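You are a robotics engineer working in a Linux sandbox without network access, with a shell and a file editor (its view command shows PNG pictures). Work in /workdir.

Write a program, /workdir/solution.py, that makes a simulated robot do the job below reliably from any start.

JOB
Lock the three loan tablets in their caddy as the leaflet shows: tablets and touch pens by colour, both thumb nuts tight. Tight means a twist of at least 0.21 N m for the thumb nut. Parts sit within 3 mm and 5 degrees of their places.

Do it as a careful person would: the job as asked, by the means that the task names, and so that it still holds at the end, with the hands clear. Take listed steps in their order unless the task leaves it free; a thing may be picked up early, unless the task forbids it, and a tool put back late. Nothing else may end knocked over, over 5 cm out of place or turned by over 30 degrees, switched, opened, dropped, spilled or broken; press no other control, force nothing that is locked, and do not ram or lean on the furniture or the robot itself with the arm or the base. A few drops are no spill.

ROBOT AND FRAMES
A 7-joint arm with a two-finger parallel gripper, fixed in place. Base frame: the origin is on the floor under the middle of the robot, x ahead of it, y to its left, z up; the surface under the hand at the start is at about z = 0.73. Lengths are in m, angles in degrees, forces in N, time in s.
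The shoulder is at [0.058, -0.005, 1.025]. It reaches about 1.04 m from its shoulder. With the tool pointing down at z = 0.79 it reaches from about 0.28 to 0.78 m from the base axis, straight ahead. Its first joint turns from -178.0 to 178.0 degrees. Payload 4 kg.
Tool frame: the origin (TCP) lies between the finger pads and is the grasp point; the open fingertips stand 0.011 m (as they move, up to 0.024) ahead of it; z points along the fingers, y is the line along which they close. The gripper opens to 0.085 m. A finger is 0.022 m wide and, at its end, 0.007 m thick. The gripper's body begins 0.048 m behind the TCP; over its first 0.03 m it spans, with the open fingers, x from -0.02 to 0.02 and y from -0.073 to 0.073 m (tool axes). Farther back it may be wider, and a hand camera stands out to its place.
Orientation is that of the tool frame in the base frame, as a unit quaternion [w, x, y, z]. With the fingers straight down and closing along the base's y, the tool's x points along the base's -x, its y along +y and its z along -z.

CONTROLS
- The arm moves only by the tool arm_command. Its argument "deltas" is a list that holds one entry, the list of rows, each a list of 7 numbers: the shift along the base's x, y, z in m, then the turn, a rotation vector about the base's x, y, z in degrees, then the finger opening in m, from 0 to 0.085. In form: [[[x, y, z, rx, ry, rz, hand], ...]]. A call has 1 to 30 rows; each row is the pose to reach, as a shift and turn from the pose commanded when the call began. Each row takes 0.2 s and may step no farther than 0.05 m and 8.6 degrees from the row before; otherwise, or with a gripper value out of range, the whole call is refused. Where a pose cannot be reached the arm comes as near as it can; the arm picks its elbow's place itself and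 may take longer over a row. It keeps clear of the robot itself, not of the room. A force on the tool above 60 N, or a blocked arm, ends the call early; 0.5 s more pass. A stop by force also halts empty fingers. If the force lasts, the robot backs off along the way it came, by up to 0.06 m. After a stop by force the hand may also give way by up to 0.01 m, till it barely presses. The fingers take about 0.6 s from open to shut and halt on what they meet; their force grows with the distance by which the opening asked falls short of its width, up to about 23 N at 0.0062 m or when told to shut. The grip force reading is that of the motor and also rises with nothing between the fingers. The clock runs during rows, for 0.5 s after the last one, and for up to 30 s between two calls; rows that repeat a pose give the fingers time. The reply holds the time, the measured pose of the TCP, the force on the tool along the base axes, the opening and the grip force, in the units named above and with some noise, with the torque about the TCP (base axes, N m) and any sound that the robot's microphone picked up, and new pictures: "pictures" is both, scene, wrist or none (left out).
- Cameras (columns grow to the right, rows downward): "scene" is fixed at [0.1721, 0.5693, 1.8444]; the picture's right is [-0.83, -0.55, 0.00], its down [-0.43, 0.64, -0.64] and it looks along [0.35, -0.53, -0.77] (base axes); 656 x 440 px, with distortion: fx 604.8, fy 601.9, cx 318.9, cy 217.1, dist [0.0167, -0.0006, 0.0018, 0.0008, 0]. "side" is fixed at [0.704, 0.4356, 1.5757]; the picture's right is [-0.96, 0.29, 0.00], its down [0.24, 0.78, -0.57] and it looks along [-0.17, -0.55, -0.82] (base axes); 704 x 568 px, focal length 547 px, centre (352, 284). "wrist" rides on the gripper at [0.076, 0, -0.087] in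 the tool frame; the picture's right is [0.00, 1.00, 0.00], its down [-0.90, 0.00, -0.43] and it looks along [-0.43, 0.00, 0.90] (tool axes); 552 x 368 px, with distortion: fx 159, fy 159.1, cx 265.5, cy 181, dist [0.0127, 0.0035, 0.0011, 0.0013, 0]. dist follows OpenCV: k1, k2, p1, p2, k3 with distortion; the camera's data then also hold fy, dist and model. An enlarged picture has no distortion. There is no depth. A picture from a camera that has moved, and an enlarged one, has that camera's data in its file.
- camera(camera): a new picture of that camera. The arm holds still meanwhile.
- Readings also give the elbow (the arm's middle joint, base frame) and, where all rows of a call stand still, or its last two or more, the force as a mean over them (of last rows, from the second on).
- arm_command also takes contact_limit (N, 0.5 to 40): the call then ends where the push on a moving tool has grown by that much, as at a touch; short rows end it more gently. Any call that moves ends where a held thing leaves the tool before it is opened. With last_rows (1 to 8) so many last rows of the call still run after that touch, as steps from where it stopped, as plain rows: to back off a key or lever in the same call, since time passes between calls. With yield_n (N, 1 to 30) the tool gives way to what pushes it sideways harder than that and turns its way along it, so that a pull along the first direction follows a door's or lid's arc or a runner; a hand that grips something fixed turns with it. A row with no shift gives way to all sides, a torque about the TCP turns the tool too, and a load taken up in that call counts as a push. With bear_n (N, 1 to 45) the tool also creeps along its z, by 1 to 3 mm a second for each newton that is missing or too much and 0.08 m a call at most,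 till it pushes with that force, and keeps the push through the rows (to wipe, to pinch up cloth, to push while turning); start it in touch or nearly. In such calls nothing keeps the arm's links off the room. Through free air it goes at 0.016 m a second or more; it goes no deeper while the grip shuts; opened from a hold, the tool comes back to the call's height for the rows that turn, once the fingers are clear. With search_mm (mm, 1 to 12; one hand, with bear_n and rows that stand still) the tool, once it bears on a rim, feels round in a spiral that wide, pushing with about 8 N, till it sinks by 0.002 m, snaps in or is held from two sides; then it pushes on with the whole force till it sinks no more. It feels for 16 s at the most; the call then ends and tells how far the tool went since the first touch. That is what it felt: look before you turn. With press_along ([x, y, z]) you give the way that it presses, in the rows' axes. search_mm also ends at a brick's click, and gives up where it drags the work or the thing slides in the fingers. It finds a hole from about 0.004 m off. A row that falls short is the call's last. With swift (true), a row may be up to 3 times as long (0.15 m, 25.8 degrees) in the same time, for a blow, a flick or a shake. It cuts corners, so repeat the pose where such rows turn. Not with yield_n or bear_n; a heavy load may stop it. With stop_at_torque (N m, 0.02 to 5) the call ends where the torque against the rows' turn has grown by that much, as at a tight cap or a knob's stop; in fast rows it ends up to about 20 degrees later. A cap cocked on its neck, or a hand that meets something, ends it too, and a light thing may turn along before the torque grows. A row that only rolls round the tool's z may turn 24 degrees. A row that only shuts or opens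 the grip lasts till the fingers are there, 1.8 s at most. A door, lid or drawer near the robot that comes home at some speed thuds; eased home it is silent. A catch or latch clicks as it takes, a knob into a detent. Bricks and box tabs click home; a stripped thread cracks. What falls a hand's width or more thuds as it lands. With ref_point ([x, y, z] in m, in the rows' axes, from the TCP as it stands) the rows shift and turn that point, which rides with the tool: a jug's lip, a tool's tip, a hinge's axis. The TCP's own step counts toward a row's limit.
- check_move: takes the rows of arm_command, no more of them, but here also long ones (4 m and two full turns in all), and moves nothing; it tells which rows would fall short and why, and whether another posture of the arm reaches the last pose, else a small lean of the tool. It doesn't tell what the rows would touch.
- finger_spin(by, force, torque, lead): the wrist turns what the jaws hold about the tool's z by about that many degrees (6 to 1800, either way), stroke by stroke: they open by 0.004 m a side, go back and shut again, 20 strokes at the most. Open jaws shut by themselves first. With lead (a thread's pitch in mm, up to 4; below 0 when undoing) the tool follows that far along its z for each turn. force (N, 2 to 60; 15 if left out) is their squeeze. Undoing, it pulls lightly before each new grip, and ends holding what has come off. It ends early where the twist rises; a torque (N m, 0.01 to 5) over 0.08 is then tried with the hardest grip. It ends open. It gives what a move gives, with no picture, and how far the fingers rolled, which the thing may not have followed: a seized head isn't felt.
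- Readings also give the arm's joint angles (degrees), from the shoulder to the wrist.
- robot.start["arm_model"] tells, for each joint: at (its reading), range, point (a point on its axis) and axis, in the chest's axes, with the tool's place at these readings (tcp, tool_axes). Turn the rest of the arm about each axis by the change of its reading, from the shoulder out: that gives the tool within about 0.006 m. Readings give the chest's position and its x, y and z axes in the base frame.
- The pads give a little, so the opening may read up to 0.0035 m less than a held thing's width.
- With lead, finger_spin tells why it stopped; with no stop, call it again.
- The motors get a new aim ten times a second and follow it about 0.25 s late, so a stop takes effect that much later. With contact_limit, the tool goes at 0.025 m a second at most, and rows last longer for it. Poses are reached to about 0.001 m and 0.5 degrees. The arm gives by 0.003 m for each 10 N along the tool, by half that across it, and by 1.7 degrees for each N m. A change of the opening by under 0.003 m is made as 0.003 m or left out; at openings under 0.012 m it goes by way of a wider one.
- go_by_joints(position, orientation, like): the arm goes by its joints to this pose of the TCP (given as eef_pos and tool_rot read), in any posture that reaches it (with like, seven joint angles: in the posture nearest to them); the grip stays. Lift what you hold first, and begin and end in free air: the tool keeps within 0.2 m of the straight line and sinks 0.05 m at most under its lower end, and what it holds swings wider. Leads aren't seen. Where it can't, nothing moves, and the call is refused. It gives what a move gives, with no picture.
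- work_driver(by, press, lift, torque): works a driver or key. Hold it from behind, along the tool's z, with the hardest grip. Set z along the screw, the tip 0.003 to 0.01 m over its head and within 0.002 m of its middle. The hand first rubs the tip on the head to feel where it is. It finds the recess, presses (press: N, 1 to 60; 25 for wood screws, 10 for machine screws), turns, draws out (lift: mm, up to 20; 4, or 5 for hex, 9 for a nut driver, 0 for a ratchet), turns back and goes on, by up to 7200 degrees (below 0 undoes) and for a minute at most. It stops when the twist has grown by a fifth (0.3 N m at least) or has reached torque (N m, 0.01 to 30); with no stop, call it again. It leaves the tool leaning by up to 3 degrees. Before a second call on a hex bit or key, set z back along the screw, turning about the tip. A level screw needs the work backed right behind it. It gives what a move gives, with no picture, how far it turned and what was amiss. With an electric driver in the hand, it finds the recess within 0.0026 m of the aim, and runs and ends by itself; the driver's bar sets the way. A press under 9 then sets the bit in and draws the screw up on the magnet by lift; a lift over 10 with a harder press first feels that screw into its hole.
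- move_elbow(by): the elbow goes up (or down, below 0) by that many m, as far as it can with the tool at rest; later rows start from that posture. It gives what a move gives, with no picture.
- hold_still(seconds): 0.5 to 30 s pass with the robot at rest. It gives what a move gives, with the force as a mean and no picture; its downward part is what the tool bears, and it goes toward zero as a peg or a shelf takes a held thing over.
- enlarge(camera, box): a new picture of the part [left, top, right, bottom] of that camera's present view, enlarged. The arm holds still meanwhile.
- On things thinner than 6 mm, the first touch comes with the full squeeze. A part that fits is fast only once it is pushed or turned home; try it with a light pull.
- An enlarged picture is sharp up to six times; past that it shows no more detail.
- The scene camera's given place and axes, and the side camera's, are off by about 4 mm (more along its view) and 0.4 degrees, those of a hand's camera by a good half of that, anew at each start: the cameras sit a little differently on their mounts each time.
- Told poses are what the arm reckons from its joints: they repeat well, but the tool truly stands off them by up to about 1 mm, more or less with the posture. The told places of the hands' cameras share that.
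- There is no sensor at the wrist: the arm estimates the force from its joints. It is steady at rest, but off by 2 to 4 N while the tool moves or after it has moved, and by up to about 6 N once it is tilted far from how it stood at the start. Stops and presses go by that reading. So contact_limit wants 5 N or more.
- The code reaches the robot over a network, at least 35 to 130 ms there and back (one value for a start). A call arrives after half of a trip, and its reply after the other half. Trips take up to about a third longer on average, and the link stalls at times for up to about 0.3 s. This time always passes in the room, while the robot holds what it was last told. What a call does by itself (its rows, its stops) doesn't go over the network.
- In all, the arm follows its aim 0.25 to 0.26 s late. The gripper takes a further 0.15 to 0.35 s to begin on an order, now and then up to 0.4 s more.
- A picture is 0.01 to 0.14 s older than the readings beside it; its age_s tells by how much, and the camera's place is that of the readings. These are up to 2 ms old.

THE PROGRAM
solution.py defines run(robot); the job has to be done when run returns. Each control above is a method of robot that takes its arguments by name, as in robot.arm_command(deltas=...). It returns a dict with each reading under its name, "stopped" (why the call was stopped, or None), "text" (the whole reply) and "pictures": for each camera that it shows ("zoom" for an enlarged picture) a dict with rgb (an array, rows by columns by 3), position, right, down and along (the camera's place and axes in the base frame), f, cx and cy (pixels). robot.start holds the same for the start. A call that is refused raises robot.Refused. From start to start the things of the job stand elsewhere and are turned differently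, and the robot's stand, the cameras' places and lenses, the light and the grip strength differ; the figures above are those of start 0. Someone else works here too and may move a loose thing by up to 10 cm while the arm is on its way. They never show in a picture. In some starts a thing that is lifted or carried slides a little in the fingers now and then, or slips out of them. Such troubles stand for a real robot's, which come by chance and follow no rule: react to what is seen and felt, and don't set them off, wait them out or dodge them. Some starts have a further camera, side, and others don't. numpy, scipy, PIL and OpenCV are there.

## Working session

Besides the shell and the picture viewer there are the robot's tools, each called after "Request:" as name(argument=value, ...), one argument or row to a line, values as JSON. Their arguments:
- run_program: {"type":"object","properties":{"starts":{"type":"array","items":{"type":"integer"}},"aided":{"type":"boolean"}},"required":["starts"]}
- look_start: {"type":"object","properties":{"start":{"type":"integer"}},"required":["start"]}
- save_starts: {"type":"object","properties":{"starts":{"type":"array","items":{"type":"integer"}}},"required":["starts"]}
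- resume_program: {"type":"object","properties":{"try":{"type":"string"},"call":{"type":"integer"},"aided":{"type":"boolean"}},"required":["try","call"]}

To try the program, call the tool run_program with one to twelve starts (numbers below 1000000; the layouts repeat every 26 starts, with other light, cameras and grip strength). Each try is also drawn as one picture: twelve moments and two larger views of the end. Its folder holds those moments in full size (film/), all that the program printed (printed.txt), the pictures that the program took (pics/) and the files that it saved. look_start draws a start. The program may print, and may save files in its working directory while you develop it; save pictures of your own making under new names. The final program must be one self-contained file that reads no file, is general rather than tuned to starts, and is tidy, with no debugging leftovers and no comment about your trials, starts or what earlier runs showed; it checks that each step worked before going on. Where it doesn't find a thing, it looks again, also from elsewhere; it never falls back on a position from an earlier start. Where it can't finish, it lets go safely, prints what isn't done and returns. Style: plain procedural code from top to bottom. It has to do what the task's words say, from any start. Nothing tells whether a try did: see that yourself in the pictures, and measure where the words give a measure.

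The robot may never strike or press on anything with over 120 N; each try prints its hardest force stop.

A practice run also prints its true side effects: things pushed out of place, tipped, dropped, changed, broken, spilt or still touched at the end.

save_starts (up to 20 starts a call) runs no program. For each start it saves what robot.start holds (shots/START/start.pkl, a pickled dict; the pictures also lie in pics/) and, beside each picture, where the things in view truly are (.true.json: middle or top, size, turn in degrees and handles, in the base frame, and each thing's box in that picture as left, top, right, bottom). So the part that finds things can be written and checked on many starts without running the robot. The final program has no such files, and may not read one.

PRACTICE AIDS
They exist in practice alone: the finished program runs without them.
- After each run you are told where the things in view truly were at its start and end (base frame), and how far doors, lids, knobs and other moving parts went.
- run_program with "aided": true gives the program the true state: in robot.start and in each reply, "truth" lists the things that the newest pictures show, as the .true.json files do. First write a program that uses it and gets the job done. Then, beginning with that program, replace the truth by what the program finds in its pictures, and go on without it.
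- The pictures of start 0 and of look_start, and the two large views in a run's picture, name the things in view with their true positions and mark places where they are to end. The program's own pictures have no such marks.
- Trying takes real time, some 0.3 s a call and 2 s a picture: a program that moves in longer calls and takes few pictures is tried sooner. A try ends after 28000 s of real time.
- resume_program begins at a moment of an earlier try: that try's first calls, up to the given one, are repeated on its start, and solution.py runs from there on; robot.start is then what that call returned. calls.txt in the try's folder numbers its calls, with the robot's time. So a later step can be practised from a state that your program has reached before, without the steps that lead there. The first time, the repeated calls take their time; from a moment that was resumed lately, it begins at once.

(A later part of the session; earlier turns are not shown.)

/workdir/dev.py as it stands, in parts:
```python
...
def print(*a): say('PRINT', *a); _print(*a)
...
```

```bash
cd /workdir && sed -n 70,135p runs/074_start286/dev.txt | cut -c1-330; sed -n 125,143p runs/074_start286/calls.txt | cut -c1-250
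```

```text
 322.1    v29 tablet [ 0.  -0.1  0.   0. ] 0.68 
 329.8   taken gap 0.0071 hold [-0.1  0.  -0.1] F 37.9 call 126
 346.7    MOVE FAILED the arm fell short of its pose off [1.7 0.3 6. ] [-0.  -0.6  0.1] q [-21.1, 42.5, 17.9, 72.4, -26.0, 54.9, 46.3] wanted [np.float64(-30.25203030751273), np.float64(42.48521079995654), 0.0, np.float64(71.98896725771746), np.float64(-10.21521339425116), np.float64(52.09348642196018), np.float64(35.84486038842
 346.7 PRINT pink tablet: the arm fell short of its pose
 350.8    #133 arm_command ['stopped in row 13: the held thing left the tool; the commanded pose is now the measured one']
 350.8    MOVE FAILED the arm was stopped on its way (stopped in row 13: the held thing left the tool; the commanded pose is now the measured one) off [ -3.6  -2.2 -25.5] [ 0.3  0.7 -0.3] q [-20.3, 41.4, 20.2, 69.7, -26.0, 59.6, 45.4] wanted [np.float64(-30.29353593609186), np.float64(39.465385894787566), 0.0, np.float64(67.1145
 359.1    v30 base [ 0.1 -0.1  0.6 -0. ] 0.82
 359.1    held  q [-20.7, 42.8, 18.9, 72.4, -26.5, 55.1, 47.0]
 364.1    #141 arm_command ["stopped in row 8: the force on the tool changed by as much as was asked; the commanded pose now lies on the row's line, as far along as the tool got"]
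 364.1 PRINT pink tablet: it has left the fingers
 381.2    v31 tablet [ 0.   0.1  0.  -0.1] 0.36 
 381.2    v31 tablet [ 0.   0.1  0.  -0.1] 0.36 
 381.2    v31 tablet [ 0.  -2.9  0.  -0.1] 0.36 
 381.2    v31 tablet [0.  1.2 0.  0. ] 0.36 
 381.2    v31 tablet [0. 0. 0. 0.] 0.00 
 381.2    v31 tablet [0.  5.1 0.  0.1] 0.36 
 386.7    v32 base [ 0.2  0.2 -0.   0. ] 0.93
 386.7    v33 tablet [-0.  -1.4  0.   1.4] 0.02 
 386.7    v33 tablet [ 0.  -3.5  0.  -0.2] 0.02 
 386.7    v33 tablet [ 0.   5.1  0.  -0.3] 0.62 
 386.7    v33 tablet [-0.   0.5  0.   0.4] 0.02 
 386.7    v33 tablet [-0.   1.1  0.  -0.3] 0.61 
 386.7    v33 tablet [-0.   0.8  0.  -2. ] 0.02 
 401.8    v34 spot stray [([37, -281, 94], 0.63), ([37, -281, 94], 0.62), ([37, -281, 94], 0.62)] cpu 12.2
 426.8    v38 stray tablet [  36.9 -281.5   94.2] axis [  0.   12.2 -56. ] 0.81 0.64 
 426.8    v0 spot sleeve [(0.77, [738, 179]), (0.34, [464, 330]), (0.3, [465, 373]), (0.3, [430, 415])]
 435.7    v42 sleeve [1.  0.7 0.  0. ] 0.94 
 435.7    v0 spot sleeve [(0.34, [464, 330]), (0.3, [465, 373]), (0.3, [430, 415]), (0.29, [619, 194])]
 442.4    v43 spot sleeve [(0.36, [452, 251]), (0.33, [728, 171]), (0.32, [471, 285]), (0.32, [429, 211])]
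 448.1    v44 spot sleeve [(0.45, [352, 345]), (0.43, [460, 448]), (0.41, [513, 472]), (0.38, [747, 226])]
 458.1    v45 spot sleeve [(0.45, [423, -194]), (0.38, [446, -201]), (0.3, [533, -524]), (0.3, [557, -514])]
 463.8    v46 spot sleeve [(0.33, [186, 187]), (0.28, [417, 245]), (0.24, [315, 236]), (0.24, [392, 220])]
 473.7    v47 spot sleeve [(0.4, [281, 402]), (0.36, [348, 340]), (0.34, [271, 446]), (0.34, [447, 355])]
 491.1    v48 spot sleeve [(0.35, [527, -440]), (0.29, [576, -525]), (0.42, [375, -277]), (0.28, [529, -525])]
 504.1    v49 spot sleeve [(0.38, [260, 254]), (0.34, [528, -50]), (0.33, [446, 244]), (0.33, [392, 227])]
 514.4    v50 spot sleeve [(0.33, [109, -161]), (0.32, [490, -40]), (0.28, [169, -266]), (0.26, [196, -202])]
 525.9    v51 spot sleeve [(0.57, [743, 222]), (0.34, [486, 466]), (0.34, [520, 556]), (0.32, [463, 526])]
 531.3    v52 sleeve [ 0.5 -0.2  0.   0. ] 0.70 
 531.3    v51 spot lock bar [(1.0, [652, -159]), (0.35, [714, -149]), (0.39, [617, -168]), (0.32, [587, -170])]
 538.3    v53 lock bar [ 0.3 -1.5  0.  -0. ] 0.94 
 538.3    v51 spot thumb nut [(0.0, [351, -74])]
 538.3    v50 spot thumb nut [(1.0, [444, -103]), (1.0, [427, -192]), (0.0, [640, 181])]
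 542.1    v54 thumb nut [ 1.  -0.2  0.   0. ] 1.00 
 542.1    v51 spot thumb nut [(0.0, [351, -74])]
 542.1    v50 spot thumb nut [(1.0, [427, -192]), (0.0, [640, 181])]
 544.5    v55 thumb nut [ 0.6 -0.7  0.   0. ] 1.00 
 544.5   grip (16, 0.03, 0, 0) 0 0 ease 3.9
 557.8   taken gap 0.0076 hold [0.2 0.  0.4] F 38.0 call 208
 569.6    v56 base [ 0.  -0.1  0.4 -0. ] 0.96
 569.6    held  q [-34.6, 43.1, -8.4, 71.3, -2.4, 52.2, 30.5]
 574.5    lowered, left 0.1 [-0.1 -0.1] F [1.2, 0.3, -1.2] call 215
 581.1    wiggled, left 0.1 True [2.3, 0.1, -2.2]
 588.2    lowered, left 0.3 [-0.5  0.3] F [0.5, -1.6, -3.4] call 218
 588.2   slot_in None left 0.3
 588.2    before release 
 593.7    after release 
 595.5    v57 base [-0.1  0.1 -0.3 -0. ] 0.99
 595.5    v58 tablet [-0.   0.1  0.  -0. ] 0.88 
 595.5 INSTALL tablet teal [0. 0.] call 224
 600.3    v59 tablet [ 0.  -0.5  0.   0. ] 0.96 
 600.3   grip (8, 0.03, 0, 0) 0 0 ease 4.0
 604.1    v60 tablet [ 0.   0.3  0.  -0. ] 0.93 
 611.6   taken gap 0.0071 hold [0.3 0.  1.1] F 37.7 call 232
 626.9    v61 base [ 0.3 -0.2  0.5  0. ] 0.95
 626.9    held  q [-34.5, 51.0, -7.6, 53.4, 2.0, 69.2, 29.9]
 631.8    lowered, left -0.2 [0.4 0.2] F [-0.1, 0.0, -1.8] call 239
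125 328.1 s arm_command
126 329.8 s arm_command
127 333.3 s arm_command
128 336.9 s arm_command
129 342.0 s arm_command
130 345.4 s arm_command
131 346.7 s arm_command
132 347.9 s arm_command
133 350.8 s arm_command
134 353.2 s arm_command
135 354.4 s arm_command
136 357.9 s arm_command
137 359.1 s arm_command
138 359.2 s enlarge
139 360.5 s arm_command
140 361.8 s arm_command
141 364.1 s arm_command
142 365.3 s arm_command
143 366.9 s arm_command
```

```bash
cd /workdir && python3 lv.py 74:286/30,32,33,38 2 420 nofit; sed -n 300,365p runs/074_start284/dev.txt | cut -c1-260
```

```text
1345.9    back to 110 [0.3 0.6 1.7] [-1.2, 0.6, -0.4]  q [-35, 43, -29, 74, 20, 68, 100] [0.289, -0.1669, 1.3361]
1356.6    turned to -50 h 2.3 - 0.28 [1.1, -3.0, -1.6] 0.0296  q [-14, 40, 10, 74, -7, 67, -40]
1367.2    back to 110 [0.1 0.2 1.2] [-0.2, 1.3, -0.1]  q [-35, 43, -29, 73, 20, 69, 100] [0.289, -0.168, 1.335]
1380.4    turned to -50 h 1.7 - 0.28 [0.6, -2.8, -0.8] 0.0289  q [-14, 40, 11, 74, -7, 67, -40]
1391.1    back to 110 [0.3 0.1 1.3] [-0.9, 0.2, -0.6]  q [-35, 43, -28, 74, 20, 68, 100] [0.289, -0.166, 1.3369]
1402.8    turned to -50 h 1.2 - 0.28 [-0.4, -2.1, -1.3] 0.0296  q [-14, 40, 11, 74, -7, 67, -40]
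1413.4    back to 110 [0.2 0.2 0.3] [0.5, 0.2, -1.8]  q [-35, 43, -28, 74, 20, 68, 100] [0.2901, -0.1662, 1.336]
1424.1    turned to -50 h 0.6 - 0.28 [1.9, -4.3, -0.7] 0.0296  q [-14, 40, 11, 74, -7, 67, -40]
1435.1    back to 110 [-0.1  0.7  0. ] [-0.1, 0.1, -1.4]  q [-35, 43, -28, 74, 20, 68, 101] [0.289, -0.1661, 1.3358]
1446.6    turned to -50 h 0.1 - 0.28 [2.7, -1.4, -1.2] 0.0289  q [-13, 40, 12, 74, -8, 67, -40]
1457.3    back to 110 [-0.4  0.7 -1. ] [0.4, -0.6, -0.3]  q [-35, 43, -28, 74, 20, 68, 100] [0.29, -0.1659, 1.3351]
1468.3    turned to -50 h 0.0 - 0.28 [2.6, -3.7, -0.7] 0.0296  q [-13, 40, 12, 75, -8, 66, -39]
1479.4    back to 110 [ 0.3  0.2 -0.8] [-0.4, 0.1, -1.0]  q [-34, 42, -27, 74, 19, 68, 101] [0.29, -0.1631, 1.337]
1482.3    turned to 104 h 0.0 - 0.0 [-0.2, 0.6, -2.3] 0.03  q [-33, 42, -26, 74, 18, 68, 96]
1483.7    turned to 98 h 0.0 - 0.0 [0.3, 1.5, 0.1] 0.03  q [-32, 42, -24, 74, 17, 68, 91]
1485.0    turned to 92 h 0.0 - 0.0 [1.3, 0.9, -0.7] 0.03  q [-32, 42, -23, 74, 16, 67, 86]
1487.1    turned to 86 h 0.0 - 0.0 [1.3, -0.2, -1.3] 0.03  q [-31, 42, -21, 74, 15, 67, 80]
1489.2    turned to 80 h 0.0 - 0.0 [0.4, 1.1, -5.1] 0.0296  q [-30, 42, -20, 74, 14, 67, 75]
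1490.6    turned to 74 h 0.0 - 0.0 [1.2, -0.7, -4.3] 0.0289  q [-29, 41, -18, 74, 13, 67, 70]
1491.9    turned to 68 h 0.0 - 0.0 [-0.8, 1.1, -3.6] 0.0293  q [-29, 41, -17, 74, 12, 67, 65]
1491.9   SLIP False
1498.9    turned to -50 h 0.0 - 0.28 [-3.1, -3.9, -6.9] 0.0296  q [-12, 40, 13, 75, -9, 66, -39]
1511.2    back to 110 [ 0.2  0.6 -0.4] [0.2, 0.7, -0.3]  q [-34, 42, -26, 74, 19, 68, 102] [0.2921, -0.1609, 1.337]
1514.1    turned to 104 h 0.0 - 0.0 [-7.3, 0.9, -0.1] 0.0296  q [-33, 42, -25, 74, 18, 68, 96]
1515.4    TURN FAILED [-3.9 -2.2 -1.3] [-6.5, -0.9, -1.3] [-0.02, 0.07, 0.1] 0.0293 [-32.2, 41.9, -23.2, 73.8, 16.4, 67.9, 91.1] bow: [0.293, -0.1541, 1.3399]
joints allow a turn about the tool's z of: [310.0, -110.0]
chest position: [-0.0003, 0.0002, 1.025]
chest axes: [[1.0, 0.0, 0.0002], [0.0, 1.0, 0.0], [-0.0002, 0.0, 1.0]]
1515.4 PRINT thumb nut: the post is no longer where it was
1534.4    v97 base [-1.9  1.7  0.1 -1.3] 0.89
1534.4    v98 thumb nut [ 0.3 -0.2  0.   0. ] 0.97 
1544.7    v99 stray thumb nut [ -12.1 -396.     9.6] axis [ 2.  -2.3 57.2] 0.00 0.00 
1544.7   grip (0, 0.0115, 0, 0) 30 30 ease 4.0
1549.2    v103 thumb nut [-0.2  0.3  0.   0. ] 1.00 
1555.2   taken gap 0.0296 hold [-0.8  0.   0.3] F 26.6 call 575
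1555.2   stroke [110, -50]
1560.9    turned to -50 h 0.0 - 0.28 [-2.4, -0.5, -0.1] 0.0296  q [-11, 39, 16, 76, -11, 67, -38]
1571.4    back to 110 [ 0.   0.1 -0.1] [0.4, 1.2, -1.1]  q [-32, 41, -23, 74, 17, 67, 101] [0.291, -0.1508, 1.3419]
1574.3    turned to 104 h 0.0 - 0.0 [-3.0, 0.7, 0.0] 0.0296  q [-31, 41, -22, 74, 16, 68, 96]
1575.7    turned to 98 h 0.0 - 0.0 [-2.2, 1.0, -1.4] 0.0293  q [-30, 41, -20, 74, 14, 68, 91]
1577.1    turned to 92 h 0.0 - 0.0 [-3.2, -0.6, -1.1] 0.0293  q [-30, 41, -19, 74, 13, 67, 86]
1578.5    turned to 86 h 0.0 - 0.0 [-2.2, 0.5, 0.0] 0.0296  q [-29, 41, -17, 74, 13, 67, 81]
1579.8    turned to 80 h 0.0 - 0.0 [-4.2, 1.0, -2.0] 0.03  q [-28, 41, -16, 74, 11, 67, 76]
1581.2    turned to 74 h 0.0 - 0.0 [-4.4, 1.7, 0.1] 0.03  q [-28, 40, -14, 74, 10, 67, 70]
1582.6    turned to 68 h 0.0 - 0.0 [-2.9, 1.6, -1.2] 0.0293  q [-26, 40, -13, 74, 9, 67, 65]
1582.6   SLIP True
1583.8    #588 arm_command ['stopped in row 4: the torque grew by the amount asked; the commanded pose is now the measured one']
1583.8    turned to 63 h 0.0 FIRED 0.28 [-0.3, 0.9, -0.7] 0.0289  q [-26, 40, -12, 74, 8, 67, 60]
1583.8    before release 
1588.3    after release 
1592.1    v104 base [ 0.1  0.3 -0.2 -0. ] 0.96
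1592.1    v105 thumb nut [ 0.4 -0.3  0.  -0. ] 1.00 
1592.1 INSTALL thumb nut None [ 0. 88.] call 594
1596.3    v106 thumb nut [-0.1  0.1  0.   0. ] 1.00 
1596.3   grip (0, 0.0115, 0, 0) 45 45 ease 4.0
1602.7    v107 thumb nut [-0.2 -0.   0.   0. ] 1.00 
1608.5   taken gap 0.0296 hold [ 0.1  0.  -0.3] F 26.8 call 602
1614.7    SOUND #604 ['heard: thud']
1614.7    #604 arm_command ['heard: thud', 'stopped in row 13: the held thing left the tool; the commanded pose is now the measured one']
1614.7    MOVE FAILED the arm was stopped on its way (stopped in row 13: the held thing left the tool; the commanded pose is now the measured one) off [ 0.2 -0.6 -5.1] [-0.1 -0.2  0. ] q [-0.4, 26.1, -14.4, 94.0, 7.5, 60.5, 28.8] wanted [np.float64(9.658769165
1614.7 PRINT thumb nut: the arm was stopped on its way (stopped in row 13: the held thing left the tool; the commanded pose is now the measured one)
1627.3    v108 thumb nut [0. 0. 0. 0.] 0.00 
1627.3    v108 thumb nut [0. 0. 0. 0.] 0.00 
1627.3    v108 thumb nut [0. 0. 0. 0.] 0.00 
1627.3    v108 thumb nut [0. 0. 0. 0.] 0.00 
1627.3    v108 thumb nut [0. 0. 0. 0.] 0.00 
```

View /workdir/pics/t.png

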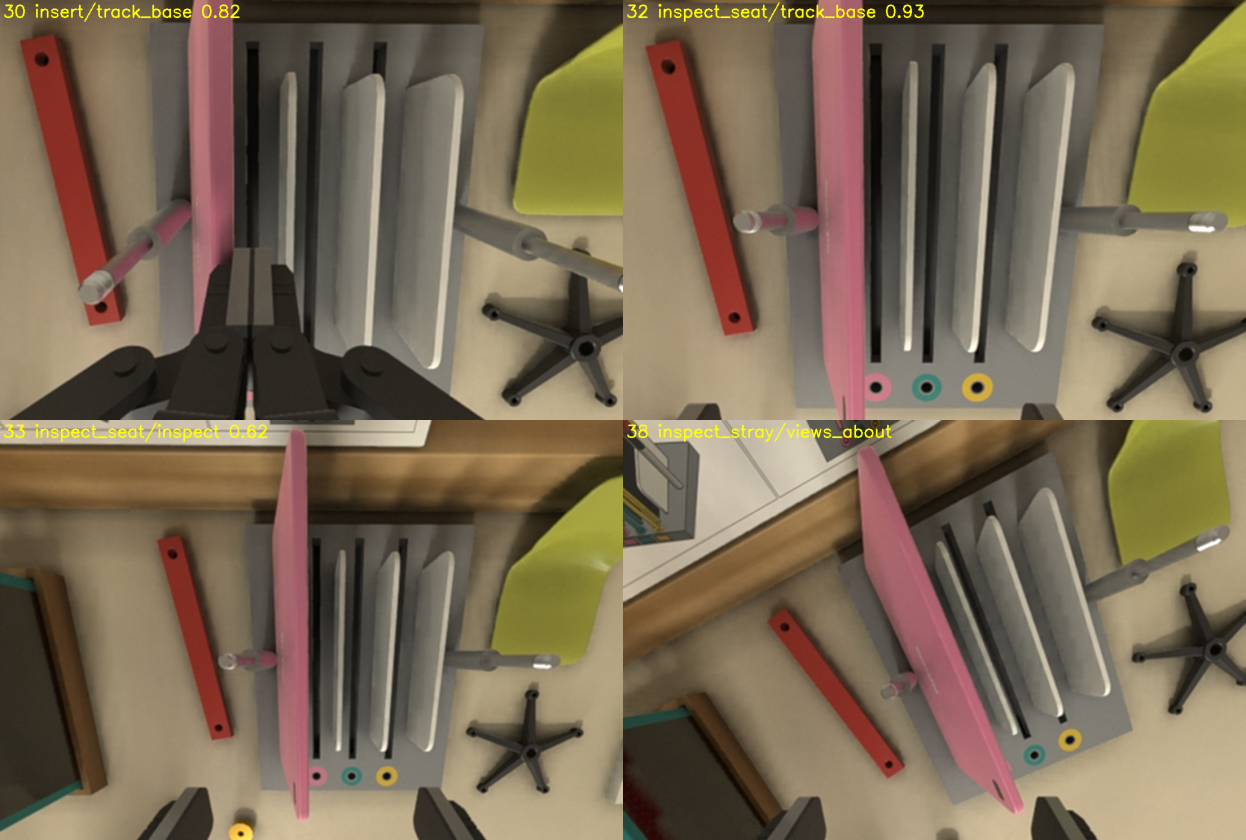

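```bash
cd /workdir; sed -n 72p runs/074_start286/dev.txt | cut -c330-700
```

```text
28636)] F [-0.9, 4.9, 15.3] at [ 637.9 -286.9  907.6]
```

```bash
cd /workdir && grep -h "heard" runs/074_start*/dev.txt | sed 's/.*heard/heard/' | cut -c1-40 | sort | uniq -c; python3 -m pyflakes --version; python3 -m black --version; python3 -m pycodestyle --version; python3 --version; cat src/[a-z]_*.py | awk '{n=length($0); if(n>120)a++; if(n>130)b++; if(n>140)c++; if(n>m)m=n} END{print a,b,c,m}'; python3 - <<'EOF'
import ast,glob,collections
src=''.join(open(f).read() for f in sorted(glob.glob('/workdir/src/[a-z]_*.py')))
t=ast.parse(src)
uses=collections.Counter(n.id for n in ast.walk(t) if isinstance(n,ast.Name) and isinstance(n.ctx,ast.Load))
defs=[n.name for n in t.body if isinstance(n,(ast.FunctionDef,ast.ClassDef))]
for n in t.body:
    if isinstance(n,ast.Assign):
        for x in ast.walk(n.targets[0]):
            if isinstance(x,ast.Name): defs.append(x.id)
print('unused',[d for d in defs if not uses[d]])
print('no doc',[n.name for n in t.body if isinstance(n,ast.FunctionDef) and not ast.get_docstring(n)])
print(len([n for n in t.body if isinstance(n,ast.FunctionDef)]))
for f in [n for n in t.body if isinstance(n,ast.FunctionDef)]:
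    st={x.id for x in ast.walk(f) if isinstance(x,ast.Name) and isinstance(x.ctx,ast.Store)}|{a.arg for x in ast.walk(f) if isinstance(x,ast.arguments) for a in x.args}
    ld={x.id for x in ast.walk(f) if isinstance(x,ast.Name) and isinstance(x.ctx,ast.Load)}
    if st-ld-{'_'}: print(f.name,'unused local',st-ld-{'_'})
    if st&set(defs): print(f.name,'shadows',st&set(defs))
EOF
```

```text
      1 heard: thud', 'stopped in row 13: the he
      1 heard: thud', 'stopped in row 8: the hel
      2 heard: thud']
Python 3.13.15
88 38 11 162
unused ['run']
no doc ['pose', 'apply', 'shifted', 'raised', 'wrap', 'upright', 'bearing', 'radius', 'direction', 'block', 'corners', 'middle_of', 'place_of', 'told_camera', 'lens_of', 'project', 'enlarged_view', 'sample', 'circle', 'placed', 'nudge', 'best_fit', 'turn_between', 'blend', 'set_fingers', 'high_pose', 'base_view', 'fit_base', 'find_base', 'fit_fingers', 'fit_part', 'top_of', 'fit_rack', 'find_rack', 'tone_of', 'ease_in_caddy', 'holding', 'insert_plate', 'table_top', 'parts_of', 'name_of', 'begin', 'run']
162
spot shadows {'corners'}
survey shadows {'near'}
guess_pose unused local {'height', 'width', 'length'}
choose_press shadows {'spot'}
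python3.13: No module named pyflakes
python3.13: No module named black
python3.13: No module named pycodestyle
```

```bash
cd /workdir && cat sub.py; grep -n "world.joints\|\.home\|\.leeway\|\.tight" src/*.py | cut -c1-140; for f in src/[a-z]_*.py; do awk -v f=$(basename $f) 'length($0)>120{print f":"NR}' $f; done | cut -d: -f1 | uniq -c
```

```text
import re
def sub(f,a,b):
    f=f if '/' in f or f.endswith('.py') else sorted(__import__('glob').glob('/workdir/src/%s*.py'%(f if len(f)>1 else f+'_')))[0]
    s=open(f).read(); assert s.count(a)==1,(f,a,s.count(a)); open(f,'w').write(s.replace(a,b))
def func(f,name,new):
    """replaces a top-level function"""
    f=f if '/' in f or f.endswith('.py') else sorted(__import__('glob').glob('/workdir/src/%s*.py'%(f if len(f)>1 else f+'_')))[0]
    s=open(f).read(); m=re.search(r'^def %s\(.*?(?=^(?:def |# ---|@|[A-Z_]+ = )|\Z)'%name,s,re.S|re.M); assert m,name
    open(f,'w').write(s[:m.start()]+(new.strip('\n')+'\n\n\n' if new.strip() else '')+s[m.end():])
src/e_motion.py:52:    world.gap, world.joints = reply["finger_gap"], reply["joint angles"]
src/f_find.py:162:        part.pose, part.home = (world.rack @ pose(0, slot, RACK_FLOOR) for slot in (row, RACK_DIVIDERS[0]))
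src/f_find.py:171:            part.pose = part.home = frame @ pose(yaw=180 * screen)      # the screen is on a tablet's -y side
src/g_steps.py:335:            part.tight = True
src/g_tumbled.py:34:    overhanging = [offset for offset in np.linspace(-1, 1, 13) * kind.leeway
src/g_tumbled.py:76:    part.pose, part.fell = part.home @ pose(yaw=heading(grip.stand) - heading(part.home) - grip.next.start), None
src/h_run.py:14:        return part.tight
      1 a_head.py
      2 b_solids.py
      7 c_vision.py
      3 d_models.py
      9 e_motion.py
     15 f_find.py
     16 f_stray.py
     13 g_steps.py
     21 g_tumbled.py
      1 h_run.py
```

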